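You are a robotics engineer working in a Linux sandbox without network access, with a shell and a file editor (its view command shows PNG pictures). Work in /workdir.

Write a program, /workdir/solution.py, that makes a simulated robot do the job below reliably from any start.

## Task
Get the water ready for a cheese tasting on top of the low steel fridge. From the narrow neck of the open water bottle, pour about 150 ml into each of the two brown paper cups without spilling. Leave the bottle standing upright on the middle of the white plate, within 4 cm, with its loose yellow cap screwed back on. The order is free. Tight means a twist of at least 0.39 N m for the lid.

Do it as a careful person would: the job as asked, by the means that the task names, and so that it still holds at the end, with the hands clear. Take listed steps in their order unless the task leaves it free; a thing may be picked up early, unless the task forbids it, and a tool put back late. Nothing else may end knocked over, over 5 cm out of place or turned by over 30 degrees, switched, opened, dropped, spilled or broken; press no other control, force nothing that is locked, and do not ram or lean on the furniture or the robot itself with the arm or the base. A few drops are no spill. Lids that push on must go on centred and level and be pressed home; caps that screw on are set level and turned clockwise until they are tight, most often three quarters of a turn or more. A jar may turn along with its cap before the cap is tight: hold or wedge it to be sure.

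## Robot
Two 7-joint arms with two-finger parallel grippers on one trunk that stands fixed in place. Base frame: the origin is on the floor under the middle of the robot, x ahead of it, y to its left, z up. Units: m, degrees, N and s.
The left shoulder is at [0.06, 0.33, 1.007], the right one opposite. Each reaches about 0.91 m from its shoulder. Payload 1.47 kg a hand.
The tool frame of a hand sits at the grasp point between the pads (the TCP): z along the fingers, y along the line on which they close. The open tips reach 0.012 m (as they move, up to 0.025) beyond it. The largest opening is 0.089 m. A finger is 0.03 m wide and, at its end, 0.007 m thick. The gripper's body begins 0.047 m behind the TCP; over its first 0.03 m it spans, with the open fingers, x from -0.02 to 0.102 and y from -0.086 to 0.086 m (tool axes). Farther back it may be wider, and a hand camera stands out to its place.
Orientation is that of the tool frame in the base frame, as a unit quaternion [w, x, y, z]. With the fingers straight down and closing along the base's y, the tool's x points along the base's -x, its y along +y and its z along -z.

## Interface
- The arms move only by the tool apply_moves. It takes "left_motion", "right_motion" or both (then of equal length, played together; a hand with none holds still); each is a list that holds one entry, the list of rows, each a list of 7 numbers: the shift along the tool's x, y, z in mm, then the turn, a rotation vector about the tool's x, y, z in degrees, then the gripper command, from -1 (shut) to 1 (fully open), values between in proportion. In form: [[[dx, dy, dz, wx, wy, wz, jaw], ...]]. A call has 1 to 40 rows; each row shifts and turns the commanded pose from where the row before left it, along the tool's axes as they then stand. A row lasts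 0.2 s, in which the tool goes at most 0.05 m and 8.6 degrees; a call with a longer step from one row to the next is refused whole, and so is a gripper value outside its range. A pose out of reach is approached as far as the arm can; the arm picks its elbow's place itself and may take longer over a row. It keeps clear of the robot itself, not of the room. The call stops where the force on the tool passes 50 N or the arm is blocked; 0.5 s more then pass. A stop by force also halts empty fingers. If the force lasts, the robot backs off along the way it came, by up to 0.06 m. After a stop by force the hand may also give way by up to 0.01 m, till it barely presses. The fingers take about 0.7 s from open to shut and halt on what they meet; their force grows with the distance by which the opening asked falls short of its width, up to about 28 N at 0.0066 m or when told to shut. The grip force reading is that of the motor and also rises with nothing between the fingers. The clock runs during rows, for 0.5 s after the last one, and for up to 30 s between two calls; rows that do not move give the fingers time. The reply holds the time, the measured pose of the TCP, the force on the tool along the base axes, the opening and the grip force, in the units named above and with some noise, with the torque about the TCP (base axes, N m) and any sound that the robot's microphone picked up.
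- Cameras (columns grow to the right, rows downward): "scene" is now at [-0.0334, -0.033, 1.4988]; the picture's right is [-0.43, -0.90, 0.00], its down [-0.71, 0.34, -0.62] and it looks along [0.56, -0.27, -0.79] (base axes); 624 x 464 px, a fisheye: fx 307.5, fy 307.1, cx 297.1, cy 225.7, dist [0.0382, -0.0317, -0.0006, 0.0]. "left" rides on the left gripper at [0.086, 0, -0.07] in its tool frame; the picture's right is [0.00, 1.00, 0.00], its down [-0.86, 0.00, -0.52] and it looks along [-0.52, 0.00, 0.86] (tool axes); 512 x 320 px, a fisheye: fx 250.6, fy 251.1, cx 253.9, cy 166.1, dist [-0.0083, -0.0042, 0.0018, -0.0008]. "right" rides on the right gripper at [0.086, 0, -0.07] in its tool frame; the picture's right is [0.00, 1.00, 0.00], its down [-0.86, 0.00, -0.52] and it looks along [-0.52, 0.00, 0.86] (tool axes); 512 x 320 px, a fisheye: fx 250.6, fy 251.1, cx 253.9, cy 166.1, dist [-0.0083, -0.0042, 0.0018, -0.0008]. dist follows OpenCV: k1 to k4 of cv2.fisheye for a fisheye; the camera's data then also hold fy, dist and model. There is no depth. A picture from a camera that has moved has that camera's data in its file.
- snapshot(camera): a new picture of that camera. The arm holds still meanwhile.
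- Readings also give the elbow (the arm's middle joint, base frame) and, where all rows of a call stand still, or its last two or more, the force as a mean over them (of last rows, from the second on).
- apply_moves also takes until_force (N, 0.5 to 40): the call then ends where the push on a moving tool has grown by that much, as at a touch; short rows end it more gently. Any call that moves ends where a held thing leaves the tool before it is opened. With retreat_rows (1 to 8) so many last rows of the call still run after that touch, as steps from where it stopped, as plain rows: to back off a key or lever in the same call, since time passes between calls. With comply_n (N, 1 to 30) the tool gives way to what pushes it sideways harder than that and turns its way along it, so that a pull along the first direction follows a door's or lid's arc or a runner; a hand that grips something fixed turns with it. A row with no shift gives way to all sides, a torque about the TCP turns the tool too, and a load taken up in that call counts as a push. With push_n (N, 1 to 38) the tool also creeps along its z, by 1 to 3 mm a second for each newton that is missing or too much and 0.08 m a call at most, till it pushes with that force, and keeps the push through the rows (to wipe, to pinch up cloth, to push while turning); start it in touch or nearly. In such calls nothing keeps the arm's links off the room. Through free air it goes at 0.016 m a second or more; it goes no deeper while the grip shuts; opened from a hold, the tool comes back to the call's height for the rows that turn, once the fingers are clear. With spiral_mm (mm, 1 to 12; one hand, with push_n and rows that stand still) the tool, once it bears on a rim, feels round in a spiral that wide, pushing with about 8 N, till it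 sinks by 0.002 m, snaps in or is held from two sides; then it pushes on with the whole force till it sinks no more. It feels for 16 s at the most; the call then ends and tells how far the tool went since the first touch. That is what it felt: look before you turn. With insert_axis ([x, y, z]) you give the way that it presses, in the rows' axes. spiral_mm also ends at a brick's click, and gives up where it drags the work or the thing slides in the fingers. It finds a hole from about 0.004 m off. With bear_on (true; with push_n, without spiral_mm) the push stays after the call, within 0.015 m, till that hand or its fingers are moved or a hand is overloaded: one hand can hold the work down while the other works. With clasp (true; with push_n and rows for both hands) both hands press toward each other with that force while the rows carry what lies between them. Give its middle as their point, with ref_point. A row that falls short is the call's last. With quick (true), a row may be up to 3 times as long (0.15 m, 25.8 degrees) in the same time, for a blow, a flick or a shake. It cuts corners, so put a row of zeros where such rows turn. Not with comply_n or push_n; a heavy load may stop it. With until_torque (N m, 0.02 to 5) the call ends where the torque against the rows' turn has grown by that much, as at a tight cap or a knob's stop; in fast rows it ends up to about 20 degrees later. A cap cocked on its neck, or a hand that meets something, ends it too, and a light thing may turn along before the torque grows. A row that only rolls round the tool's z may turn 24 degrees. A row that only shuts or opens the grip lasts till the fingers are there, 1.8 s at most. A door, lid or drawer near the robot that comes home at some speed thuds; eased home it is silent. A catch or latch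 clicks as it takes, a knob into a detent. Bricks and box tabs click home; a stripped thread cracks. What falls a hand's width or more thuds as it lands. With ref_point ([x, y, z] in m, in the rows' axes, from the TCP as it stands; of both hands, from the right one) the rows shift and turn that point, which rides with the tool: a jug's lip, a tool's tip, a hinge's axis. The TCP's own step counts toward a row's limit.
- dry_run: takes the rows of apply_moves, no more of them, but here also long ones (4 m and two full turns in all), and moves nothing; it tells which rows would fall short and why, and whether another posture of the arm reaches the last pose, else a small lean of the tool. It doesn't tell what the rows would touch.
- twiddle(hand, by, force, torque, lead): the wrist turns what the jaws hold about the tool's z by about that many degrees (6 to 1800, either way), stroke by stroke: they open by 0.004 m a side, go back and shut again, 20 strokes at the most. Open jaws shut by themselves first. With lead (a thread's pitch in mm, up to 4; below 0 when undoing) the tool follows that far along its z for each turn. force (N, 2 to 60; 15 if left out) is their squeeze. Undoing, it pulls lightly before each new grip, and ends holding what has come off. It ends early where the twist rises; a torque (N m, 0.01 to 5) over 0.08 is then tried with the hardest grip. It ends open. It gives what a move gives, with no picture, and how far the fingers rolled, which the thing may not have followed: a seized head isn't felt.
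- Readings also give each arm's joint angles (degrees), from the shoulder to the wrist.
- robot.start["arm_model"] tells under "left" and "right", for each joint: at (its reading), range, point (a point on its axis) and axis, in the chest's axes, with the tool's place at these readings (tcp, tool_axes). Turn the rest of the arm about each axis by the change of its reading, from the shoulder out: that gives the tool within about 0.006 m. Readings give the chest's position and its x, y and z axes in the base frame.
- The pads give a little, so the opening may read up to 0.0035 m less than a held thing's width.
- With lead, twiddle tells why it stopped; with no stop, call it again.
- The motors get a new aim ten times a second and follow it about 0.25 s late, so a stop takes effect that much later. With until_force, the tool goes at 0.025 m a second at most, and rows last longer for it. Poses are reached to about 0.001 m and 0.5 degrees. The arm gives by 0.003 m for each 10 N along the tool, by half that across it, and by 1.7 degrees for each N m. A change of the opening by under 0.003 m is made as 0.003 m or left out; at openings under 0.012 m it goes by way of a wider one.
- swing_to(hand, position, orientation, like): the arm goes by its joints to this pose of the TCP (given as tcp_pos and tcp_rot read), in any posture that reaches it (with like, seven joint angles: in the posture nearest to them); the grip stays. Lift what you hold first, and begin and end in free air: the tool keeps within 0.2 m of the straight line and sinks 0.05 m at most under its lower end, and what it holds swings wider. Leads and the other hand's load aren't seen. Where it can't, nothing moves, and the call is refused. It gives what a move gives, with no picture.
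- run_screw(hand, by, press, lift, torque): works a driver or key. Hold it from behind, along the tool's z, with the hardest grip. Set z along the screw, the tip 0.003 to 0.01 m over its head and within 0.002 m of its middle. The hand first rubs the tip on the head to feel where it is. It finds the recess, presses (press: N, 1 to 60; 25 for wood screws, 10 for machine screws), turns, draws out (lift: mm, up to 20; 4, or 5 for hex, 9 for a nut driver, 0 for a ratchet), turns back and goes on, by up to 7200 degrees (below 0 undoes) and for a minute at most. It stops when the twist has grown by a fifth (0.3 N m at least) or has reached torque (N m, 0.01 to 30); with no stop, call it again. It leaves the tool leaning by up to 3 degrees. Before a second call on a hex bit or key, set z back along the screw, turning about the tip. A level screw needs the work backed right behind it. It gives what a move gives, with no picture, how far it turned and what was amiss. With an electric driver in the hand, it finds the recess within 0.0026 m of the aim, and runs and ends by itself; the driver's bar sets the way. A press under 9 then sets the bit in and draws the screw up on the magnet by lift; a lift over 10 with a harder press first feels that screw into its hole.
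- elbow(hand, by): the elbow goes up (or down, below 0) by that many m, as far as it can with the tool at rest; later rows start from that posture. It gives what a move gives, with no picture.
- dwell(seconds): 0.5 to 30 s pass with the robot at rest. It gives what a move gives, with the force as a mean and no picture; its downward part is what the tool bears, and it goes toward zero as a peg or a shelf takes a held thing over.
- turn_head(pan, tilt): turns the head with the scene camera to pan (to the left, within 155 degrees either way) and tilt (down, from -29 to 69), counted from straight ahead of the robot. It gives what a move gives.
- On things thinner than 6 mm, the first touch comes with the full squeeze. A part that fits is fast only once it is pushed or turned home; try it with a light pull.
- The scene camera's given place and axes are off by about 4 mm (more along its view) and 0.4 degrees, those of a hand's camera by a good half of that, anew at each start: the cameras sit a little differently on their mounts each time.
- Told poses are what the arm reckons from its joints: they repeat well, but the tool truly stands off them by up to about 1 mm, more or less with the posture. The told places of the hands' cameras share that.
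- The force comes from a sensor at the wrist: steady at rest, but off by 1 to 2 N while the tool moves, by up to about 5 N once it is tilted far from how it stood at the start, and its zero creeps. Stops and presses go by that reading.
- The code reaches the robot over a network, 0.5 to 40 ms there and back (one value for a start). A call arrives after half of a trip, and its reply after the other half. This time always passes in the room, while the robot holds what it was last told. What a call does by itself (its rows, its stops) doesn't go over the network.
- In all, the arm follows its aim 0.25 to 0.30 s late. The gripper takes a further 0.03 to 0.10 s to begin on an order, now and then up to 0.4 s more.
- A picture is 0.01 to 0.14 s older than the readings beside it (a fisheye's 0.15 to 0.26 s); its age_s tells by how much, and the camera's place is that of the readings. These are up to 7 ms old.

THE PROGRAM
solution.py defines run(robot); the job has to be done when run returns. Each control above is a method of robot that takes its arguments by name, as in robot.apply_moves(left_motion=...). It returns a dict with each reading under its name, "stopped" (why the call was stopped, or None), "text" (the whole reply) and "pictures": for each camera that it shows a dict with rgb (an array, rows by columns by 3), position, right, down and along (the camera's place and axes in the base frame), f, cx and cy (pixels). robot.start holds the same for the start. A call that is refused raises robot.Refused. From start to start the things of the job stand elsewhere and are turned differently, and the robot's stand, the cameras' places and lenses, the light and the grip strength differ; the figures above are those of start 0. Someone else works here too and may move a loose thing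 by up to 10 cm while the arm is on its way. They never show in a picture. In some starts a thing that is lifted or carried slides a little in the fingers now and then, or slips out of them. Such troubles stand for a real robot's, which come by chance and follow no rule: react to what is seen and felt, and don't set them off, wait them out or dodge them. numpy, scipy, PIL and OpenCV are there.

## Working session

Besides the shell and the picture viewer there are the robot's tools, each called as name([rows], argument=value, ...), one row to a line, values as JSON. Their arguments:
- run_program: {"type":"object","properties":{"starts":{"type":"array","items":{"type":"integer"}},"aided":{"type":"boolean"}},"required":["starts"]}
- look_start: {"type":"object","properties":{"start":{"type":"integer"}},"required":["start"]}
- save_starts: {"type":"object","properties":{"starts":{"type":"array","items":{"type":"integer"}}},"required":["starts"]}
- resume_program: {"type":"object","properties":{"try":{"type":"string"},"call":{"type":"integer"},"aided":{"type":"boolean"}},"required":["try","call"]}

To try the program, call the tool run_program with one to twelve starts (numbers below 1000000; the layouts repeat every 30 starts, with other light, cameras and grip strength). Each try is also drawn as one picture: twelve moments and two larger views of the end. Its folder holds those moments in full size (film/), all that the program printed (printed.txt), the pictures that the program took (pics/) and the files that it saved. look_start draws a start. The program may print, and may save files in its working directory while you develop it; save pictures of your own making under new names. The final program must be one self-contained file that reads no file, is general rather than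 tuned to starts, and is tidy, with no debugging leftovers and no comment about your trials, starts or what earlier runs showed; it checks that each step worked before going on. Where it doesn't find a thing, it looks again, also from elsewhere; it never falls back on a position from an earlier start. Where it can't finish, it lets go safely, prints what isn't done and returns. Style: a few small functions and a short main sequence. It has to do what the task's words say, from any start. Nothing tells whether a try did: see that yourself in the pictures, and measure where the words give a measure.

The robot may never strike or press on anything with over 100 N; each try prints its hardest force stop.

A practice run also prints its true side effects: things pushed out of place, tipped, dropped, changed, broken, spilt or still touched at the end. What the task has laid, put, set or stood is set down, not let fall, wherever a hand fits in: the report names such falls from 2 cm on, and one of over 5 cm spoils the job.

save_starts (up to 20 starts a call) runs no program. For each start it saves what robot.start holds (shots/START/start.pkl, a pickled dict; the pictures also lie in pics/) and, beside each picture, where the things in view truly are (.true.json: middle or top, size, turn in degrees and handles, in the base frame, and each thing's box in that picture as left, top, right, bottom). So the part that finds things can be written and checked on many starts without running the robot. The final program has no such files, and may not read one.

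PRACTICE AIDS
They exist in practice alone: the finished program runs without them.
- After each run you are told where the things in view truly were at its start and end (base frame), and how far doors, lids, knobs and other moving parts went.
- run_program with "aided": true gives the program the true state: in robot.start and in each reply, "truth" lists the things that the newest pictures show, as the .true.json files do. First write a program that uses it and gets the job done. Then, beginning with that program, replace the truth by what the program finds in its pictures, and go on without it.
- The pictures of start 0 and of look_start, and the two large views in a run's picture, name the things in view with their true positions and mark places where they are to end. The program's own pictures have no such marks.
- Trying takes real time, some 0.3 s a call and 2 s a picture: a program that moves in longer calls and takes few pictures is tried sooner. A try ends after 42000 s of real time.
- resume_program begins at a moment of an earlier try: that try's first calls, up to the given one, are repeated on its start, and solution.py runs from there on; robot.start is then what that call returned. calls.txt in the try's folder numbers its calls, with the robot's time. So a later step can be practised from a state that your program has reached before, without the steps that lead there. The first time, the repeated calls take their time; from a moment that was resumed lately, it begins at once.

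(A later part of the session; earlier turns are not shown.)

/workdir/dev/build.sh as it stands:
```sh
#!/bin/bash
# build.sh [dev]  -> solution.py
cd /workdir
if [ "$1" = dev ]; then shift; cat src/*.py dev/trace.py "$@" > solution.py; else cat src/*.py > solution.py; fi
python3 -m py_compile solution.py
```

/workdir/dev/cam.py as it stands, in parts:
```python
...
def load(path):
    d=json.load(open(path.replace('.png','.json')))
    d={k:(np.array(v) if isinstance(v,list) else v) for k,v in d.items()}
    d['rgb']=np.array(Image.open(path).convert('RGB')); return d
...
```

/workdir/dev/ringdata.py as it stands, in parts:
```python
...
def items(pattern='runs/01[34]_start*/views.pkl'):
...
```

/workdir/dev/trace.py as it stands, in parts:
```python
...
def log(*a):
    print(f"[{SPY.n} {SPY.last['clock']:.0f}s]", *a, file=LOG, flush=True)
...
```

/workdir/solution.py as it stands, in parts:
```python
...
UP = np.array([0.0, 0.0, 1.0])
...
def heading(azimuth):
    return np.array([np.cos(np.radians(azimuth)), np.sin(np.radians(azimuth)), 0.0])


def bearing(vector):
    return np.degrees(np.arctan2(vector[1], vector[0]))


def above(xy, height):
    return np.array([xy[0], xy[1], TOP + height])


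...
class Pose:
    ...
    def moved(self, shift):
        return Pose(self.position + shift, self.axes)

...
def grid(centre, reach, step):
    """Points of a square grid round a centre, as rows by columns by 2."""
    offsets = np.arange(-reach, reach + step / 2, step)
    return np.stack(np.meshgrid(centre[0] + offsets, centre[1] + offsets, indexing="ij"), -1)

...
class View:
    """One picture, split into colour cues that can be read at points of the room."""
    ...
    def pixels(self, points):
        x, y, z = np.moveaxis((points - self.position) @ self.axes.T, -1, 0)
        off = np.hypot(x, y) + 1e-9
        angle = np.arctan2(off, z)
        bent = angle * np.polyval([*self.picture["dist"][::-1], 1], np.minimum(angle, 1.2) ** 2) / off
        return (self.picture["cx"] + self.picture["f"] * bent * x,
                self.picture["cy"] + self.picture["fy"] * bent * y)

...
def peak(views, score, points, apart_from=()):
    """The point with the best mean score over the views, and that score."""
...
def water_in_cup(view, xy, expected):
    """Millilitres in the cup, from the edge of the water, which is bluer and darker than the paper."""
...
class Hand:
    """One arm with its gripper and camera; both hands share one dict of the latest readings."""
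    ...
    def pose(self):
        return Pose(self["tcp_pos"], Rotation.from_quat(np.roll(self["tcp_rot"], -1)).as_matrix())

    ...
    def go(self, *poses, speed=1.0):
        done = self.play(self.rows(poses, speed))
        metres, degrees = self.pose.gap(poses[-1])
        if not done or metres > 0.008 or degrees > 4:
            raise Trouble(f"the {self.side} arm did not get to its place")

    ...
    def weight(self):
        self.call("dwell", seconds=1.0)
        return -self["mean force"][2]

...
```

run_program(starts=[120,121,122,123,124,125,126,127,128,129,130,131], aided=false)

```text
start 120: the program ran to its end; ended at 251 s after 130 calls; force stops 0; side effects: none; picture: runs/020_start120/film.png
truly, at the start (base frame, m): water bottle middle [0.837, 0.019, 0.976], turned 166.0 degrees; paper cup middle [0.649, -0.131, 0.926], turned 106.0 degrees; paper cup middle [0.581, -0.381, 0.926], turned 124.0 degrees; tasting plate middle [0.528, 0.202, 0.88], turned 163.0 degrees
truly, at the end (base frame, m): water bottle middle [0.521, 0.189, 0.983], turned -159.0 degrees; paper cup middle [0.649, -0.131, 0.926], turned 106.0 degrees; paper cup middle [0.581, -0.381, 0.926], turned 124.0 degrees; tasting plate middle [0.528, 0.202, 0.88], turned 163.0 degrees; lid middle [0.521, 0.189, 1.086], turned -27.0 degrees
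truly, parts that move: sandwich press lid turns from 0 (shut) to 100 (open) degrees: -0 at the start, -0 to -0 on the way, -0 at the end; dial turns from 0 (shut) to 355 (open) degrees: 0 at the start, 0 to 0 on the way, 0 at the end; sandwich press switch turns from -7 (shut) to 7 (open) degrees: -7 at the start, -7 to -7 on the way, -7 at the end; left stock fridge door turns from 0 (shut) to 105 (open) degrees: 0 at the start, 0 to 0 on the way, 0 at the end
Done: 154 ml in the first cup, 147 ml in the second cup

start 121: the program ran to its end; ended at 291 s after 138 calls; force stops 0; side effects: none; picture: runs/020_start121/film.png
truly, at the start (base frame, m): water bottle middle [0.522, 0.086, 0.976], turned -18.0 degrees; paper cup middle [0.663, 0.03, 0.926], turned -153.0 degrees; paper cup middle [0.459, -0.28, 0.926], turned -147.0 degrees; tasting plate middle [0.463, 0.288, 0.88], turned 163.0 degrees; sandwich press switch middle [0.601, 0.25, 0.898], turned to -7.0 degrees (shut -7.0, open 7.0); dial middle [0.642, -0.22, 0.918], turned to 0.0 degrees (shut 0.0, open 355.0); kitchen timer middle [0.642, -0.22, 0.887], turned -90.0 degrees
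truly, at the end (base frame, m): water bottle middle [0.469, 0.282, 0.983], turned 6.0 degrees; paper cup middle [0.663, 0.03, 0.926], turned -153.0 degrees; paper cup middle [0.459, -0.28, 0.926], turned -147.0 degrees; tasting plate middle [0.463, 0.288, 0.88], turned 163.0 degrees; lid middle [0.469, 0.282, 1.086], turned -5.0 degrees
truly, parts that move: sandwich press switch turns from -7 (shut) to 7 (open) degrees: -7 at the start, -7 to -7 on the way, -7 at the end; dial turns from 0 (shut) to 355 (open) degrees: 0 at the start, 0 to 0 on the way, 0 at the end; sandwich press lid turns from 0 (shut) to 100 (open) degrees: -0 at the start, -0 to -0 on the way, -0 at the end
Done: 156 ml in the first cup, 160 ml in the second cup

start 122: the program ran to its end; ended at 332 s after 192 calls; force stops 0; side effects: none; picture: runs/020_start122/film.png
truly, at the start (base frame, m): water bottle middle [0.522, 0.099, 0.976], turned -75.0 degrees; paper cup middle [0.843, 0.045, 0.926], turned -9.0 degrees; paper cup middle [0.543, -0.026, 0.926], turned -88.0 degrees; tasting plate middle [0.572, 0.407, 0.88], turned -143.0 degrees
truly, at the end (base frame, m): water bottle middle [0.571, 0.404, 0.983], turned -16.0 degrees; paper cup middle [0.843, 0.045, 0.926], turned -9.0 degrees; paper cup middle [0.543, -0.026, 0.926], turned -88.0 degrees; tasting plate middle [0.572, 0.407, 0.88], turned -143.0 degrees; lid middle [0.571, 0.404, 1.086], turned -29.0 degrees
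truly, parts that move: dial turns from 0 (shut) to 355 (open) degrees: 0 at the start, 0 to 0 on the way, 0 at the end; sandwich press switch turns from -7 (shut) to 7 (open) degrees: -7 at the start, -7 to -7 on the way, -7 at the end; sandwich press lid turns from 0 (shut) to 100 (open) degrees: -0 at the start, -0 to -0 on the way, -0 at the end; left stock fridge door turns from 0 (shut) to 105 (open) degrees: 0 at the start, 0 to 0 on the way, 0 at the end
Done: 165 ml in the first cup, 152 ml in the second cup

start 123: the program ran to its end; ended at 256 s after 131 calls; force stops 0; side effects: none; picture: runs/020_start123/film.png
truly, at the start (base frame, m): water bottle middle [0.504, -0.033, 0.976], turned 97.0 degrees; paper cup middle [0.669, -0.113, 0.926], turned 71.0 degrees; paper cup middle [0.515, -0.175, 0.926], turned 176.0 degrees; tasting plate middle [0.523, 0.328, 0.88], turned -139.0 degrees
truly, at the end (base frame, m): water bottle middle [0.521, 0.33, 0.983], turned 158.0 degrees; paper cup middle [0.669, -0.113, 0.926], turned 71.0 degrees; paper cup middle [0.515, -0.175, 0.926], turned 176.0 degrees; tasting plate middle [0.523, 0.328, 0.88], turned -139.0 degrees; lid middle [0.521, 0.33, 1.086], turned -43.0 degrees
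truly, parts that move: sandwich press switch turns from -7 (shut) to 7 (open) degrees: -7 at the start, -7 to -7 on the way, -7 at the end; dial turns from 0 (shut) to 355 (open) degrees: 0 at the start, 0 to 0 on the way, 0 at the end; sandwich press lid turns from 0 (shut) to 100 (open) degrees: -0 at the start, -0 to -0 on the way, -0 at the end; left stock fridge door turns from 0 (shut) to 105 (open) degrees: 0 at the start, 0 to 0 on the way, 0 at the end
Done: 150 ml in the first cup, 154 ml in the second cup

start 124: the program ran to its end; ended at 280 s after 139 calls; force stops 0; side effects: none; picture: runs/020_start124/film.png
truly, at the start (base frame, m): water bottle middle [0.474, 0.03, 0.976], turned 27.0 degrees; paper cup middle [0.691, -0.044, 0.926], turned 35.0 degrees; paper cup middle [0.479, -0.124, 0.926], turned -31.0 degrees; tasting plate middle [0.548, 0.316, 0.88], turned -27.0 degrees
truly, at the end (base frame, m): water bottle middle [0.547, 0.313, 0.983], turned 76.0 degrees; paper cup middle [0.691, -0.044, 0.926], turned 35.0 degrees; paper cup middle [0.479, -0.124, 0.926], turned -31.0 degrees; tasting plate middle [0.548, 0.316, 0.88], turned -27.0 degrees; lid middle [0.547, 0.313, 1.086], turned -33.0 degrees
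truly, parts that move: sandwich press switch turns from -7 (shut) to 7 (open) degrees: -7 at the start, -7 to -7 on the way, -7 at the end; dial turns from 0 (shut) to 355 (open) degrees: 0 at the start, 0 to 0 on the way, 0 at the end; sandwich press lid turns from 0 (shut) to 100 (open) degrees: -0 at the start, -0 to -0 on the way, -0 at the end
Done: 154 ml in the first cup, 152 ml in the second cup

start 125: the program ran to its end; ended at 254 s after 135 calls; force stops 0; side effects: none; picture: runs/020_start125/film.png
truly, at the start (base frame, m): water bottle middle [0.46, -0.073, 0.976], turned 85.0 degrees; paper cup middle [0.665, -0.12, 0.926], turned 100.0 degrees; paper cup middle [0.491, -0.321, 0.926], turned 101.0 degrees; tasting plate middle [0.556, 0.111, 0.88], turned -81.0 degrees
truly, at the end (base frame, m): water bottle middle [0.556, 0.108, 0.983], turned 86.0 degrees; paper cup middle [0.665, -0.12, 0.926], turned 100.0 degrees; paper cup middle [0.491, -0.321, 0.926], turned 101.0 degrees; tasting plate middle [0.556, 0.111, 0.88], turned -81.0 degrees; lid middle [0.556, 0.108, 1.086], turned 1.0 degrees
truly, parts that move: dial turns from 0 (shut) to 355 (open) degrees: 0 at the start, 0 to 0 on the way, 0 at the end; sandwich press switch turns from -7 (shut) to 7 (open) degrees: -7 at the start, -7 to -7 on the way, -7 at the end; sandwich press lid turns from 0 (shut) to 100 (open) degrees: -0 at the start, -0 to -0 on the way, -0 at the end
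Done: 156 ml in the first cup, 154 ml in the second cup

start 126: the program ran to its end; ended at 302 s after 159 calls; force stops 0; side effects: none; picture: runs/020_start126/film.png
truly, at the start (base frame, m): water bottle middle [0.578, 0.118, 0.976], turned -80.0 degrees; paper cup middle [0.666, -0.088, 0.926], turned -119.0 degrees; paper cup middle [0.504, -0.03, 0.926], turned -21.0 degrees; tasting plate middle [0.527, 0.284, 0.88], turned -99.0 degrees
truly, at the end (base frame, m): water bottle middle [0.526, 0.288, 0.983], turned -2.0 degrees; paper cup middle [0.666, -0.088, 0.926], turned -119.0 degrees; paper cup middle [0.504, -0.03, 0.926], turned -21.0 degrees; tasting plate middle [0.527, 0.284, 0.88], turned -99.0 degrees; lid middle [0.526, 0.288, 1.086], turned -16.0 degrees
truly, parts that move: sandwich press lid turns from 0 (shut) to 100 (open) degrees: -0 at the start, -0 to -0 on the way, -0 at the end; sandwich press switch turns from -7 (shut) to 7 (open) degrees: -7 at the start, -7 to -7 on the way, -7 at the end; dial turns from 0 (shut) to 355 (open) degrees: 0 at the start, 0 to 0 on the way, 0 at the end; left stock fridge door turns from 0 (shut) to 105 (open) degrees: 0 at the start, 0 to 0 on the way, 0 at the end
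Done: 158 ml in the first cup, 154 ml in the second cup

start 127: the program ran to its end; ended at 260 s after 130 calls; force stops 0; side effects: none; picture: runs/020_start127/film.png
truly, at the start (base frame, m): water bottle middle [0.767, -0.015, 0.976], turned -90.0 degrees; paper cup middle [0.536, -0.03, 0.926], turned -110.0 degrees; paper cup middle [0.612, -0.256, 0.926], turned -112.0 degrees; tasting plate middle [0.535, 0.416, 0.88], turned 5.0 degrees
truly, at the end (base frame, m): water bottle middle [0.53, 0.413, 0.983], turned -62.0 degrees; paper cup middle [0.536, -0.03, 0.926], turned -110.0 degrees; paper cup middle [0.612, -0.256, 0.926], turned -111.0 degrees; tasting plate middle [0.535, 0.416, 0.88], turned 5.0 degrees; lid middle [0.53, 0.413, 1.086], turned 37.0 degrees
truly, parts that move: dial turns from 0 (shut) to 355 (open) degrees: 0 at the start, 0 to 0 on the way, 0 at the end; sandwich press lid turns from 0 (shut) to 100 (open) degrees: -0 at the start, -0 to -0 on the way, -0 at the end; sandwich press switch turns from -7 (shut) to 7 (open) degrees: -7 at the start, -7 to -7 on the way, -7 at the end
Done: 147 ml in the first cup, 150 ml in the second cup

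start 128: the program ran to its end; ended at 294 s after 157 calls; force stops 0; side effects: none; picture: runs/020_start128/film.png
truly, at the start (base frame, m): water bottle middle [0.677, -0.016, 0.976], turned 148.0 degrees; paper cup middle [0.8, -0.124, 0.926], turned 68.0 degrees; paper cup middle [0.538, -0.093, 0.926], turned 3.0 degrees; tasting plate middle [0.526, 0.241, 0.88], turned 65.0 degrees
truly, at the end (base frame, m): water bottle middle [0.521, 0.234, 0.983], turned 148.0 degrees; paper cup middle [0.8, -0.124, 0.926], turned 68.0 degrees; paper cup middle [0.538, -0.093, 0.926], turned 3.0 degrees; tasting plate middle [0.526, 0.241, 0.88], turned 65.0 degrees; lid middle [0.521, 0.234, 1.086], turned -61.0 degrees
truly, parts that move: sandwich press lid turns from 0 (shut) to 100 (open) degrees: -0 at the start, -0 to -0 on the way, -0 at the end; dial turns from 0 (shut) to 355 (open) degrees: 0 at the start, 0 to 0 on the way, 0 at the end; left stock fridge door turns from 0 (shut) to 105 (open) degrees: 0 at the start, 0 to 0 on the way, 0 at the end; sandwich press switch turns from -7 (shut) to 7 (open) degrees: -7 at the start, -7 to -7 on the way, -7 at the end
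Done: 143 ml in the first cup, 142 ml in the second cup

start 129: the program ran to its end; ended at 260 s after 132 calls; force stops 0; side effects: none; picture: runs/020_start129/film.png
truly, at the start (base frame, m): water bottle middle [0.493, 0.186, 0.976], turned -104.0 degrees; paper cup middle [0.691, -0.08, 0.926], turned -72.0 degrees; paper cup middle [0.511, -0.326, 0.926], turned -137.0 degrees; tasting plate middle [0.551, 0.369, 0.88], turned 100.0 degrees
truly, at the end (base frame, m): water bottle middle [0.545, 0.368, 0.983], turned -116.0 degrees; paper cup middle [0.691, -0.08, 0.926], turned -72.0 degrees; paper cup middle [0.511, -0.326, 0.926], turned -137.0 degrees; tasting plate middle [0.551, 0.369, 0.88], turned 100.0 degrees; lid middle [0.545, 0.368, 1.086], turned 27.0 degrees
truly, parts that move: sandwich press lid turns from 0 (shut) to 100 (open) degrees: -0 at the start, -0 to -0 on the way, -0 at the end; sandwich press switch turns from -7 (shut) to 7 (open) degrees: -7 at the start, -7 to -7 on the way, -7 at the end; left stock fridge door turns from 0 (shut) to 105 (open) degrees: 0 at the start, 0 to 0 on the way, 0 at the end; dial turns from 0 (shut) to 355 (open) degrees: 0 at the start, 0 to 0 on the way, 0 at the end
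Done: 149 ml in the first cup, 150 ml in the second cup

start 130: the program ran to its end; ended at 252 s after 131 calls; force stops 0; side effects: none; picture: runs/020_start130/film.png
truly, at the start (base frame, m): water bottle middle [0.508, -0.08, 0.976], turned 105.0 degrees; paper cup middle [0.688, -0.132, 0.926], turned 167.0 degrees; paper cup middle [0.527, -0.231, 0.926], turned 173.0 degrees; tasting plate middle [0.551, 0.242, 0.88], turned -28.0 degrees
truly, at the end (base frame, m): water bottle middle [0.554, 0.245, 0.983], turned 155.0 degrees; paper cup middle [0.688, -0.132, 0.926], turned 167.0 degrees; paper cup middle [0.527, -0.231, 0.926], turned 173.0 degrees; tasting plate middle [0.551, 0.242, 0.88], turned -28.0 degrees; lid middle [0.554, 0.245, 1.086], turned -31.0 degrees
truly, parts that move: sandwich press switch turns from -7 (shut) to 7 (open) degrees: -7 at the start, -7 to -7 on the way, -7 at the end; dial turns from 0 (shut) to 355 (open) degrees: 0 at the start, 0 to 0 on the way, 0 at the end; sandwich press lid turns from 0 (shut) to 100 (open) degrees: -0 at the start, -0 to -0 on the way, -0 at the end
Done: 143 ml in the first cup, 156 ml in the second cup

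start 131: the program ran to its end; ended at 310 s after 160 calls; force stops 0; side effects: none; picture: runs/020_start131/film.png
truly, at the start (base frame, m): water bottle middle [0.59, 0.052, 0.976], turned -177.0 degrees; paper cup middle [0.574, -0.058, 0.926], turned 74.0 degrees; paper cup middle [0.507, -0.295, 0.926], turned 28.0 degrees; tasting plate middle [0.505, 0.322, 0.88], turned 81.0 degrees
truly, at the end (base frame, m): water bottle middle [0.505, 0.333, 0.983], turned -142.0 degrees; paper cup middle [0.574, -0.058, 0.926], turned 74.0 degrees; paper cup middle [0.507, -0.295, 0.926], turned 28.0 degrees; tasting plate middle [0.505, 0.322, 0.88], turned 81.0 degrees; lid middle [0.505, 0.333, 1.086], turned 8.0 degrees
truly, parts that move: sandwich press lid turns from 0 (shut) to 100 (open) degrees: -0 at the start, -0 to -0 on the way, -0 at the end; dial turns from 0 (shut) to 355 (open) degrees: 0 at the start, 0 to 0 on the way, 0 at the end; left stock fridge door turns from 0 (shut) to 105 (open) degrees: 0 at the start, 0 to 0 on the way, 0 at the end; sandwich press switch turns from -7 (shut) to 7 (open) degrees: -7 at the start, -7 to -7 on the way, -7 at the end; right stock fridge door turns from 0 (shut) to 105 (open) degrees: 0 at the start, 0 to 0 on the way, 0 at the end
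Done: 158 ml in the first cup, 145 ml in the second cup
```

```bash
cd /workdir; ls runs/020_start122 runs/020_start122/film | head -40; ls runs/020_start122/pics | head -20; head -60 runs/020_start122/calls.txt | cut -c1-200; python3 - <<'EOF'
from PIL import Image
ims=[Image.open(f'/workdir/runs/020_start{s}/film.png').crop((0,600,640,1000)).crop((110,90,560,300)) for s in range(120,132)]
w,h=ims[0].size
sheet=Image.new('RGB',(3*w,4*h))
for i,im in enumerate(ims): sheet.paste(im,(i%3*w,i//3*h))
sheet.save('/workdir/view/ends020.png')
EOF
```

```text
runs/020_start122:
calls.txt
film
film.png
pics
printed.txt
solution.py

runs/020_start122/film:
00_0s.png
01_22s.png
02_38s.png
03_61s.png
04_80s.png
05_110s.png
06_136s.png
07_174s.png
08_205s.png
09_267s.png
10_307s.png
11_332s.png
000_left.json
000_left.png
000_right.json
000_right.png
000_scene.json
000_scene.png
012_left.json
012_left.png
014_left.json
014_left.png
017_left.json
017_left.png
019_right.json
019_right.png
021_right.json
021_right.png
024_right.json
024_right.png
025_scene.json
025_scene.png
1 1.3 s turn_head
2 7.0 s apply_moves
3 8.0 s turn_head
4 14.3 s apply_moves
5 14.4 s dry_run
6 15.3 s apply_moves
7 15.3 s dry_run
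8 16.2 s apply_moves
9 17.8 s apply_moves
10 17.8 s snapshot
11 19.3 s apply_moves
12 19.3 s snapshot
13 21.5 s apply_moves
14 21.5 s snapshot
15 23.1 s apply_moves
16 23.1 s snapshot
17 24.6 s apply_moves
18 24.6 s snapshot
19 26.8 s apply_moves
20 26.8 s snapshot
21 26.8 s snapshot
22 30.6 s dry_run
23 32.3 s apply_moves
24 34.8 s apply_moves
25 34.8 s snapshot
26 36.2 s apply_moves
27 36.2 s snapshot
28 38.2 s apply_moves
29 39.7 s dwell
30 41.4 s apply_moves
31 41.4 s snapshot
32 42.8 s apply_moves
33 42.8 s snapshot
34 44.4 s dwell
35 46.1 s apply_moves
36 46.1 s snapshot
37 51.6 s dry_run
38 54.4 s apply_moves
39 54.4 s snapshot
40 56.4 s apply_moves
41 60.6 s apply_moves
42 61.8 s apply_moves
43 63.9 s apply_moves
44 66.8 s swing_to
45 67.4 s dry_run
46 69.4 s apply_moves
47 73.2 s apply_moves
48 73.2 s snapshot
49 74.6 s apply_moves
50 74.6 s snapshot
51 76.6 s apply_moves
52 78.1 s dwell
53 79.7 s apply_moves
54 79.7 s snapshot
55 81.1 s apply_moves
56 81.2 s snapshot
57 83.0 s apply_moves
58 83.0 s snapshot
59 87.3 s dry_run
60 89.9 s apply_moves
```

View /workdir/view/ends020.png

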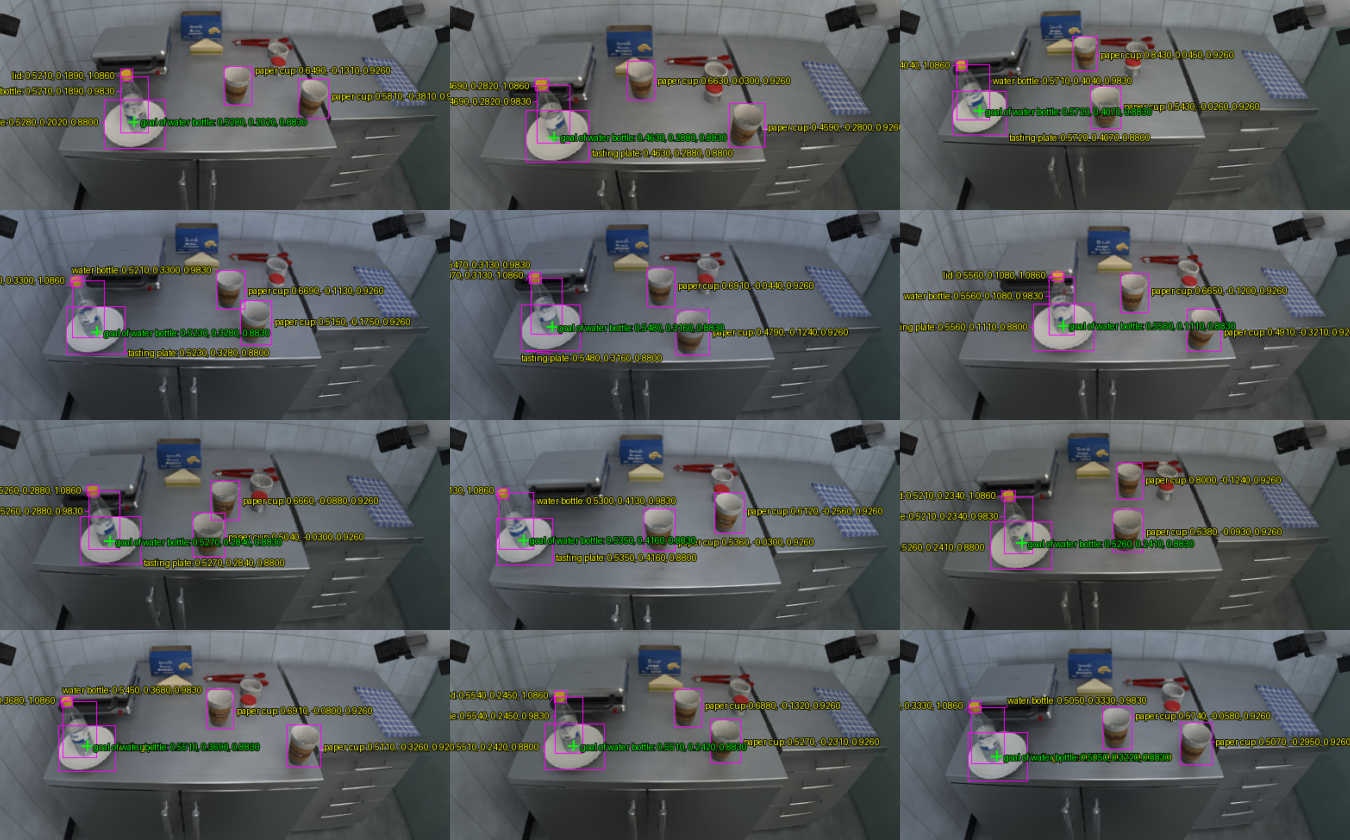

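```bash
cd /workdir && cat runs/020_start122/pics/024_right.json | head -c 700; echo; cat > /tmp/levels.py <<'EOF'
import sys, json, glob, numpy as np, cv2
sys.path.insert(0,'/workdir')
import solution as S
from PIL import Image, ImageDraw
def sheet(run, cups, out):
    tiles=[]
    for s,cs in cups.items():
        for c in cs:
            c=np.array(c); best=None
            for f in sorted(glob.glob(f'/workdir/runs/{run}_start{s}/pics/*_right.json')):
                j=json.load(open(f)); p=np.array(j['position'])
                if abs(p[2]-1.2)<0.006 and abs(np.linalg.norm(p[:2]-c)-0.07)<0.012: best=f,j
            f,j=best
            j['rgb']=np.array(Image.open(f[:-5]+'.png').convert('RGB')); v=S.View(j)
            xy=S.peak([v],S.rim_score,S.grid(c,0.006,0.0003))[0]
            u0,v0=v.pixels(S.above(xy,0.08)); R=62; K=2
            im=Image.fromarray(j['rgb']).crop((int(u0)-R,int(v0)-R,int(u0)+R,int(v0)+R)).resize((2*R*K,2*R*K),Image.BICUBIC)
            a=np.array(im).astype(float); a=(a*200/np.percentile(a,95)).clip(0,255); im=Image.fromarray(a.astype(np.uint8)); d=ImageDraw.Draw(im)
            lv=np.arange(0.004,0.1,0.0005); r=0.0279+0.111*lv; vol=np.cumsum(np.pi*r**2*0.0005e6)
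            toward=S.bearing(v.position[:2]-xy)
            for ml,col in ((120,'blue'),(150,'lime'),(180,'red')):
                k=np.abs(vol-ml).argmin()
                for ang in (120,180,240):
                    u,w=v.pixels(S.above(xy,lv[k])+r[k]*S.heading(toward+ang)); x,y=(u+.5-int(u0)+R)*K,(w+.5-int(v0)+R)*K
                    d.ellipse((x-1,y-1,x+1,y+1),fill=col)
            d.text((2,2),f'{s} {f.split("/")[-1][:3]} {S.water_in_cup(v,xy,150):.0f}',fill='yellow'); tiles.append(im)
    w,h=tiles[0].size; sh=Image.new('RGB',(6*w,((len(tiles)+5)//6)*h))
    for i,t in enumerate(tiles): sh.paste(t,(i%6*w,i//6*h))
    sh.save(out)
if __name__=='__main__':
    sheet('020',{120:[(.649,-.131),(.581,-.381)],121:[(.663,.03),(.459,-.28)],122:[(.843,.045),(.543,-.026)],123:[(.669,-.113),(.515,-.175)],124:[(.691,-.044),(.479,-.124)],125:[(.665,-.12),(.491,-.321)],126:[(.666,-.088),(.504,-.03)],127:[(.536,-.03),(.612,-.256)],128:[(.8,-.124),(.538,-.093)],129:[(.691,-.08),(.511,-.326)],130:[(.688,-.132),(.527,-.231)],131:[(.574,-.058),(.507,-.295)]},'/workdir/view/levels020.png')
EOF
python3 /tmp/levels.py
```

```text
{"position": [0.3389, -0.3385, 1.4686], "right": [0.3432, -0.9392, -0.0026], "down": [-0.9109, -0.3322, -0.245], "along": [0.2291, 0.0864, -0.9695], "f": 250.6, "cx": 253.9, "cy": 166.1, "fy": 251.1, "dist": [-0.0083, -0.0042, 0.0018, -0.0008], "model": "fisheye", "age_s": 0.236}
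```

View /workdir/view/levels020.png

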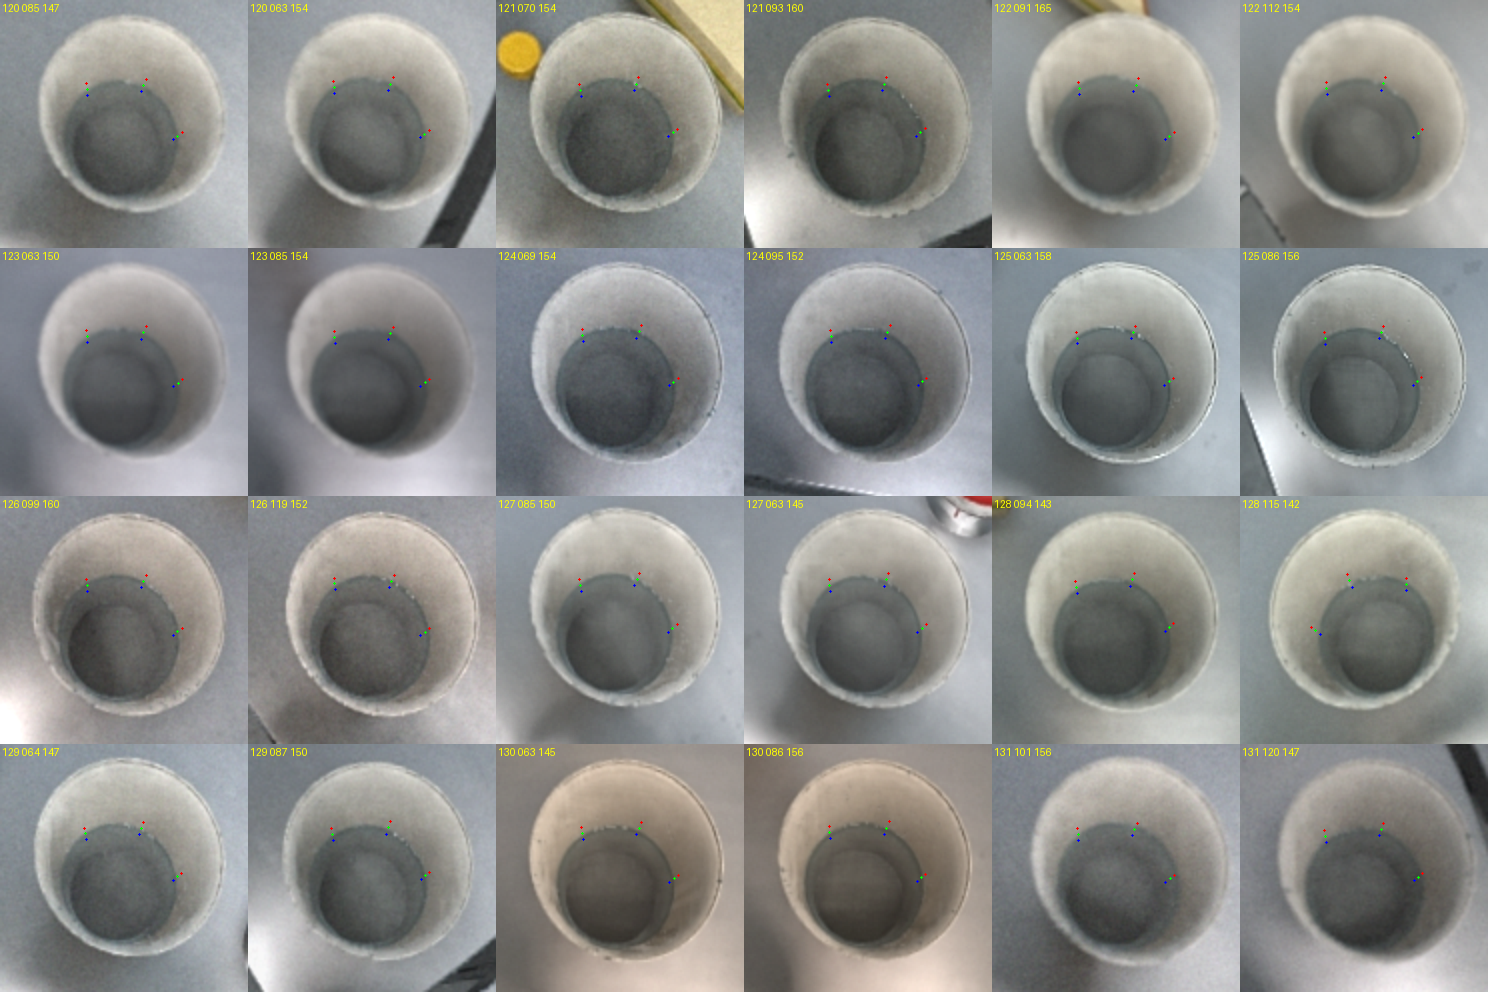

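```bash
cd /workdir && cp solution.py /workdir/dev/final_020.py && cat > dev/x3.py <<'EOF'

def hook_weigh():
    inner_down, inner_go = Hand.set_down, Hand.let_go
    def set_down(self, pose):
        if self.holds == 'bottle':
            self.go(pose.moved(0.04 * UP), speed=0.5)
            self.loaded = self.weight()
        inner_down(self, pose)
    def let_go(self):
        what = self.holds
        inner_go(self)
        if what == 'bottle' and getattr(self, 'loaded', None) is not None:
            log('WEIGHED ml left', round((self.loaded - self.weight() - 0.3) / 0.00981))
            self.loaded = None
    Hand.set_down, Hand.let_go = set_down, let_go
hook_weigh()
EOF
dev/build.sh dev dev/x3.py
```

```text
(no output)
```

run_program(starts=[132,133,134,137,138,141,143,145,146,147,148,149], aided=false)

```text
start 132: the program ran to its end; ended at 311 s after 164 calls; force stops 0; side effects: none; picture: runs/021_start132/film.png
truly, at the start (base frame, m): water bottle middle [0.432, -0.007, 0.976], turned -57.0 degrees; paper cup middle [0.624, -0.363, 0.926], turned 158.0 degrees; paper cup middle [0.417, -0.13, 0.926], turned -104.0 degrees; tasting plate middle [0.485, 0.242, 0.88], turned 126.0 degrees
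truly, at the end (base frame, m): water bottle middle [0.492, 0.246, 0.983], turned -63.0 degrees; paper cup middle [0.624, -0.363, 0.926], turned 158.0 degrees; paper cup middle [0.417, -0.13, 0.926], turned -104.0 degrees; tasting plate middle [0.485, 0.242, 0.88], turned 126.0 degrees; lid middle [0.492, 0.246, 1.086], turned -31.0 degrees
truly, parts that move: sandwich press switch turns from -7 (shut) to 7 (open) degrees: -7 at the start, -7 to -7 on the way, -7 at the end; sandwich press lid turns from 0 (shut) to 100 (open) degrees: -0 at the start, -0 to -0 on the way, -0 at the end; dial turns from 0 (shut) to 355 (open) degrees: 0 at the start, 0 to 0 on the way, 0 at the end
Done: 149 ml in the first cup, 154 ml in the second cup

start 133: the program ran to its end; ended at 255 s after 136 calls; force stops 0; side effects: none; picture: runs/021_start133/film.png
truly, at the start (base frame, m): water bottle middle [0.695, 0.029, 0.976], turned 160.0 degrees; paper cup middle [0.732, -0.25, 0.926], turned 8.0 degrees; paper cup middle [0.709, -0.111, 0.926], turned -165.0 degrees; tasting plate middle [0.596, 0.265, 0.88], turned -110.0 degrees
truly, at the end (base frame, m): water bottle middle [0.591, 0.265, 0.983], turned 174.0 degrees; paper cup middle [0.732, -0.25, 0.926], turned 8.0 degrees; paper cup middle [0.709, -0.111, 0.926], turned -165.0 degrees; tasting plate middle [0.596, 0.265, 0.88], turned -110.0 degrees; lid middle [0.591, 0.265, 1.086], turned -12.0 degrees
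truly, parts that move: dial turns from 0 (shut) to 355 (open) degrees: 0 at the start, 0 to 0 on the way, 0 at the end; sandwich press switch turns from -7 (shut) to 7 (open) degrees: -7 at the start, -7 to -7 on the way, -7 at the end; sandwich press lid turns from 0 (shut) to 100 (open) degrees: -0 at the start, -0 to -0 on the way, -0 at the end
Done: 161 ml in the first cup, 149 ml in the second cup

start 134: the program ran to its end; ended at 455 s after 257 calls; force stops 0; side effects: none; picture: runs/021_start134/film.png
truly, at the start (base frame, m): water bottle middle [0.564, 0.118, 0.976], turned 122.0 degrees; paper cup middle [0.643, -0.275, 0.926], turned 171.0 degrees; paper cup middle [0.531, -0.26, 0.926], turned -2.0 degrees; tasting plate middle [0.511, 0.3, 0.88], turned 100.0 degrees
truly, at the end (base frame, m): water bottle middle [0.513, 0.296, 0.983], turned 144.0 degrees; paper cup middle [0.643, -0.275, 0.926], turned 171.0 degrees; paper cup middle [0.531, -0.26, 0.926], turned -2.0 degrees; tasting plate middle [0.511, 0.3, 0.88], turned 100.0 degrees; lid middle [0.513, 0.296, 1.086], turned 19.0 degrees
truly, parts that move: dial turns from 0 (shut) to 355 (open) degrees: 0 at the start, 0 to 0 on the way, 0 at the end; sandwich press lid turns from 0 (shut) to 100 (open) degrees: -0 at the start, -0 to -0 on the way, -0 at the end; sandwich press switch turns from -7 (shut) to 7 (open) degrees: -7 at the start, -7 to -7 on the way, -7 at the end; right stock fridge door turns from 0 (shut) to 105 (open) degrees: 0 at the start, 0 to 0 on the way, 0 at the end; left stock fridge door turns from 0 (shut) to 105 (open) degrees: 0 at the start, 0 to 0 on the way, 0 at the end
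Starting afresh: there is no free way for the right arm.
Starting afresh: there is no free way for the right arm.
Starting afresh: the second cup is not where it was.
Done: 154 ml in the first cup, 143 ml in the second cup

start 137: the program ran to its end; ended at 1661 s after 857 calls; force stops 1, the hardest at 61 N; side effects: none; picture: runs/021_start137/film.png
truly, at the start (base frame, m): water bottle middle [0.546, -0.045, 0.976], turned -88.0 degrees; paper cup middle [0.751, -0.078, 0.926], turned -96.0 degrees; paper cup middle [0.438, -0.077, 0.926], turned -33.0 degrees; tasting plate middle [0.59, 0.37, 0.88], turned 6.0 degrees
truly, at the end (base frame, m): water bottle middle [0.593, 0.379, 0.983], turned -3.0 degrees; paper cup middle [0.751, -0.078, 0.926], turned -96.0 degrees; paper cup middle [0.438, -0.077, 0.926], turned -33.0 degrees; tasting plate middle [0.59, 0.37, 0.88], turned 6.0 degrees
truly, parts that move: dial turns from 0 (shut) to 355 (open) degrees: 0 at the start, 0 to 0 on the way, 0 at the end; sandwich press lid turns from 0 (shut) to 100 (open) degrees: -0 at the start, -0 to -0 on the way, -0 at the end; sandwich press switch turns from -7 (shut) to 7 (open) degrees: -7 at the start, -7 to -7 on the way, -7 at the end; right stock fridge door turns from 0 (shut) to 105 (open) degrees: 0 at the start, 0 to 0 on the way, 0 at the end; left stock fridge door turns from 0 (shut) to 105 (open) degrees: 0 at the start, 0 to 0 on the way, 0 at the end
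Starting afresh: the bottle slid as it was lifted.
Starting afresh: the left arm did not get to its place.
Starting afresh: the left arm did not get to its place.
Starting afresh: the left hand missed the cap.
Starting afresh: the left arm did not get to its place.
Starting afresh: the cap does not go on the neck.
Starting afresh: the cap does not go on the neck.
Starting afresh: the cap does not go on the neck.
Starting afresh: the cap does not go on the neck.
Starting afresh: the cap does not go on the neck.
Starting afresh: the cap does not go on the neck.
Starting afresh: the left arm did not get to its place.
Starting afresh: the cap does not go on the neck.
Starting afresh: there is no free way for the right arm.
Starting afresh: there is no free way for the right arm.
Not done: cap screwed on

start 138: the program ran to its end; ended at 371 s after 207 calls; force stops 0; side effects: none; picture: runs/021_start138/film.png
truly, at the start (base frame, m): water bottle middle [0.622, -0.07, 0.976], turned 91.0 degrees; paper cup middle [0.741, -0.043, 0.926], turned -50.0 degrees; paper cup middle [0.537, -0.209, 0.926], turned -35.0 degrees; tasting plate middle [0.532, 0.369, 0.88], turned 53.0 degrees
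truly, at the end (base frame, m): water bottle middle [0.524, 0.366, 0.983], turned 153.0 degrees; paper cup middle [0.741, -0.043, 0.926], turned -50.0 degrees; paper cup middle [0.537, -0.209, 0.926], turned -35.0 degrees; tasting plate middle [0.532, 0.369, 0.88], turned 53.0 degrees; lid middle [0.524, 0.366, 1.086], turned -3.0 degrees
truly, parts that move: dial turns from 0 (shut) to 355 (open) degrees: 0 at the start, 0 to 0 on the way, 0 at the end; sandwich press lid turns from 0 (shut) to 100 (open) degrees: -0 at the start, -0 to -0 on the way, -0 at the end; sandwich press switch turns from -7 (shut) to 7 (open) degrees: -7 at the start, -7 to -7 on the way, -7 at the end
Starting afresh: the bottle slid in the hand.
Done: 147 ml in the first cup, 169 ml in the second cup

start 141: the program ran to its end; ended at 310 s after 166 calls; force stops 0; side effects: none; picture: runs/021_start141/film.png
truly, at the start (base frame, m): water bottle middle [0.771, 0.097, 0.976], turned 137.0 degrees; paper cup middle [0.713, -0.092, 0.926], turned 138.0 degrees; paper cup middle [0.579, -0.325, 0.926], turned 118.0 degrees; tasting plate middle [0.525, 0.287, 0.88], turned 179.0 degrees
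truly, at the end (base frame, m): water bottle middle [0.524, 0.289, 0.983], turned 152.0 degrees; paper cup middle [0.713, -0.092, 0.926], turned 138.0 degrees; paper cup middle [0.579, -0.325, 0.926], turned 118.0 degrees; tasting plate middle [0.525, 0.287, 0.88], turned 179.0 degrees; lid middle [0.524, 0.289, 1.086], turned -21.0 degrees
truly, parts that move: sandwich press lid turns from 0 (shut) to 100 (open) degrees: -0 at the start, -0 to -0 on the way, -0 at the end; dial turns from 0 (shut) to 355 (open) degrees: 0 at the start, 0 to 0 on the way, 0 at the end; sandwich press switch turns from -7 (shut) to 7 (open) degrees: -7 at the start, -7 to -7 on the way, -7 at the end; right stock fridge door turns from 0 (shut) to 105 (open) degrees: 0 at the start, 0 to 0 on the way, 0 at the end
Starting afresh: the bottle slid as it was lifted.
Done: 143 ml in the first cup, 149 ml in the second cup

start 143: the program ran to its end; ended at 270 s after 135 calls; force stops 1, the hardest at 50 N; side effects: none; picture: runs/021_start143/film.png
truly, at the start (base frame, m): water bottle middle [0.503, 0.077, 0.976], turned -81.0 degrees; paper cup middle [0.728, 0.161, 0.926], turned -123.0 degrees; paper cup middle [0.472, -0.176, 0.926], turned 171.0 degrees; tasting plate middle [0.545, 0.389, 0.88], turned 27.0 degrees
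truly, at the end (base frame, m): water bottle middle [0.545, 0.391, 0.983], turned -84.0 degrees; paper cup middle [0.728, 0.161, 0.926], turned -123.0 degrees; paper cup middle [0.472, -0.176, 0.926], turned 171.0 degrees; tasting plate middle [0.545, 0.389, 0.88], turned 28.0 degrees; lid middle [0.545, 0.391, 1.086], turned -94.0 degrees
truly, parts that move: dial turns from 0 (shut) to 355 (open) degrees: 0 at the start, 0 to 0 on the way, 0 at the end; sandwich press switch turns from -7 (shut) to 7 (open) degrees: -7 at the start, -7 to -7 on the way, -7 at the end; sandwich press lid turns from 0 (shut) to 100 (open) degrees: -0 at the start, -0 to -0 on the way, -0 at the end
Done: 149 ml in the first cup, 156 ml in the second cup

start 145: the program ran to its end; ended at 299 s after 145 calls; force stops 0; side effects: none; picture: runs/021_start145/film.png
truly, at the start (base frame, m): water bottle middle [0.485, 0.099, 0.976], turned 85.0 degrees; paper cup middle [0.684, -0.028, 0.926], turned 48.0 degrees; paper cup middle [0.509, -0.147, 0.926], turned -170.0 degrees; tasting plate middle [0.526, 0.309, 0.88], turned 95.0 degrees
truly, at the end (base frame, m): water bottle middle [0.532, 0.302, 0.983], turned 119.0 degrees; paper cup middle [0.684, -0.028, 0.926], turned 48.0 degrees; paper cup middle [0.509, -0.147, 0.926], turned -170.0 degrees; tasting plate middle [0.526, 0.309, 0.88], turned 95.0 degrees; lid middle [0.532, 0.302, 1.086], turned 18.0 degrees
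truly, parts that move: sandwich press switch turns from -7 (shut) to 7 (open) degrees: -7 at the start, -7 to -7 on the way, -7 at the end; sandwich press lid turns from 0 (shut) to 100 (open) degrees: -0 at the start, -0 to -0 on the way, -0 at the end; dial turns from 0 (shut) to 355 (open) degrees: 0 at the start, 0 to 0 on the way, 0 at the end
Done: 152 ml in the first cup, 149 ml in the second cup

start 146: the program ran to its end; ended at 280 s after 143 calls; force stops 0; side effects: none; picture: runs/021_start146/film.png
truly, at the start (base frame, m): water bottle middle [0.425, 0.034, 0.976], turned 172.0 degrees; paper cup middle [0.585, -0.372, 0.926], turned 59.0 degrees; paper cup middle [0.431, -0.303, 0.926], turned 23.0 degrees; tasting plate middle [0.538, 0.229, 0.88], turned 87.0 degrees; lid middle [0.66, 0.02, 0.876], turned -90.0 degrees
truly, at the end (base frame, m): water bottle middle [0.538, 0.226, 0.983], turned -179.0 degrees; paper cup middle [0.585, -0.372, 0.926], turned 59.0 degrees; paper cup middle [0.431, -0.303, 0.926], turned 23.0 degrees; tasting plate middle [0.538, 0.229, 0.88], turned 87.0 degrees; lid middle [0.538, 0.226, 1.086], turned -52.0 degrees
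truly, parts that move: sandwich press switch turns from -7 (shut) to 7 (open) degrees: -7 at the start, -7 to -7 on the way, -7 at the end; dial turns from 0 (shut) to 355 (open) degrees: 0 at the start, 0 to 0 on the way, 0 at the end; sandwich press lid turns from 0 (shut) to 100 (open) degrees: -0 at the start, -0 to -0 on the way, -0 at the end
Done: 158 ml in the first cup, 149 ml in the second cup

start 147: the program ran to its end; ended at 893 s after 573 calls; force stops 0; side effects: none; picture: runs/021_start147/film.png
truly, at the start (base frame, m): water bottle middle [0.501, -0.085, 0.976], turned 43.0 degrees; paper cup middle [0.843, -0.182, 0.926], turned 93.0 degrees; paper cup middle [0.702, -0.107, 0.926], turned 54.0 degrees; tasting plate middle [0.539, 0.343, 0.88], turned -174.0 degrees
truly, at the end (base frame, m): water bottle middle [0.54, 0.343, 0.983], turned 7.0 degrees; paper cup middle [0.843, -0.182, 0.926], turned 93.0 degrees; paper cup middle [0.702, -0.107, 0.926], turned 54.0 degrees; tasting plate middle [0.539, 0.343, 0.88], turned -174.0 degrees
truly, parts that move: dial turns from 0 (shut) to 355 (open) degrees: 0 at the start, 0 to 0 on the way, 0 at the end; sandwich press switch turns from -7 (shut) to 7 (open) degrees: -7 at the start, -7 to -7 on the way, -7 at the end; right stock fridge door turns from 0 (shut) to 105 (open) degrees: 0 at the start, 0 to 0 on the way, 0 at the end; sandwich press lid turns from 0 (shut) to 100 (open) degrees: -0 at the start, -0 to -0 on the way, -0 at the end
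Starting afresh: the bottle slid as it was lifted.
Starting afresh: there is no free way for the right arm.
Starting afresh: there is no free way for the right arm.
Starting afresh: there is no free way for the right arm.
Starting afresh: there is no free way for the right arm.
Starting afresh: there is no free way for the right arm.
Starting afresh: the right arm did not get to its place.
Starting afresh: there is no free way for the right arm.
Starting afresh: there is no free way for the right arm.
Starting afresh: there is no free way for the right arm.
Starting afresh: there is no free way for the right arm.
Starting afresh: there is no free way for the right arm.
Starting afresh: there is no free way for the right arm.
Starting afresh: there is no free way for the right arm.
Starting afresh: the bottle slid as it was lifted.
Not done: water in the first cup, water in the second cup, cap screwed on

start 148: the program ran to its end; ended at 257 s after 133 calls; force stops 0; side effects: none; picture: runs/021_start148/film.png
truly, at the start (base frame, m): water bottle middle [0.496, -0.189, 0.976], turned -20.0 degrees; paper cup middle [0.622, -0.14, 0.926], turned 105.0 degrees; paper cup middle [0.526, -0.36, 0.926], turned 103.0 degrees; tasting plate middle [0.484, 0.309, 0.88], turned 114.0 degrees
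truly, at the end (base frame, m): water bottle middle [0.483, 0.298, 0.983], turned 0.0 degrees; paper cup middle [0.622, -0.14, 0.926], turned 105.0 degrees; paper cup middle [0.526, -0.36, 0.926], turned 103.0 degrees; tasting plate middle [0.484, 0.309, 0.88], turned 114.0 degrees; lid middle [0.483, 0.298, 1.086], turned -5.0 degrees
truly, parts that move: sandwich press switch turns from -7 (shut) to 7 (open) degrees: -7 at the start, -7 to -7 on the way, -7 at the end; sandwich press lid turns from 0 (shut) to 100 (open) degrees: -0 at the start, -0 to -0 on the way, -0 at the end; dial turns from 0 (shut) to 355 (open) degrees: 0 at the start, 0 to 0 on the way, 0 at the end; right stock fridge door turns from 0 (shut) to 105 (open) degrees: 0 at the start, 0 to 0 on the way, 0 at the end
Done: 149 ml in the first cup, 149 ml in the second cup

start 149: the program ran to its end; ended at 273 s after 136 calls; force stops 0; side effects: none; picture: runs/021_start149/film.png
truly, at the start (base frame, m): water bottle middle [0.806, 0.078, 0.976], turned -15.0 degrees; paper cup middle [0.842, -0.044, 0.926], turned -35.0 degrees; paper cup middle [0.556, -0.268, 0.926], turned 151.0 degrees; tasting plate middle [0.539, 0.383, 0.88], turned 130.0 degrees
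truly, at the end (base frame, m): water bottle middle [0.548, 0.378, 0.983], turned 64.0 degrees; paper cup middle [0.842, -0.044, 0.926], turned -35.0 degrees; paper cup middle [0.556, -0.268, 0.926], turned 151.0 degrees; tasting plate middle [0.539, 0.383, 0.88], turned 130.0 degrees; lid middle [0.548, 0.378, 1.086], turned 26.0 degrees
truly, parts that move: dial turns from 0 (shut) to 355 (open) degrees: 0 at the start, 0 to 0 on the way, 0 at the end; sandwich press lid turns from 0 (shut) to 100 (open) degrees: -0 at the start, -0 to -0 on the way, -0 at the end; sandwich press switch turns from -7 (shut) to 7 (open) degrees: -7 at the start, -7 to -7 on the way, -7 at the end
Done: 145 ml in the first cup, 147 ml in the second cup
```

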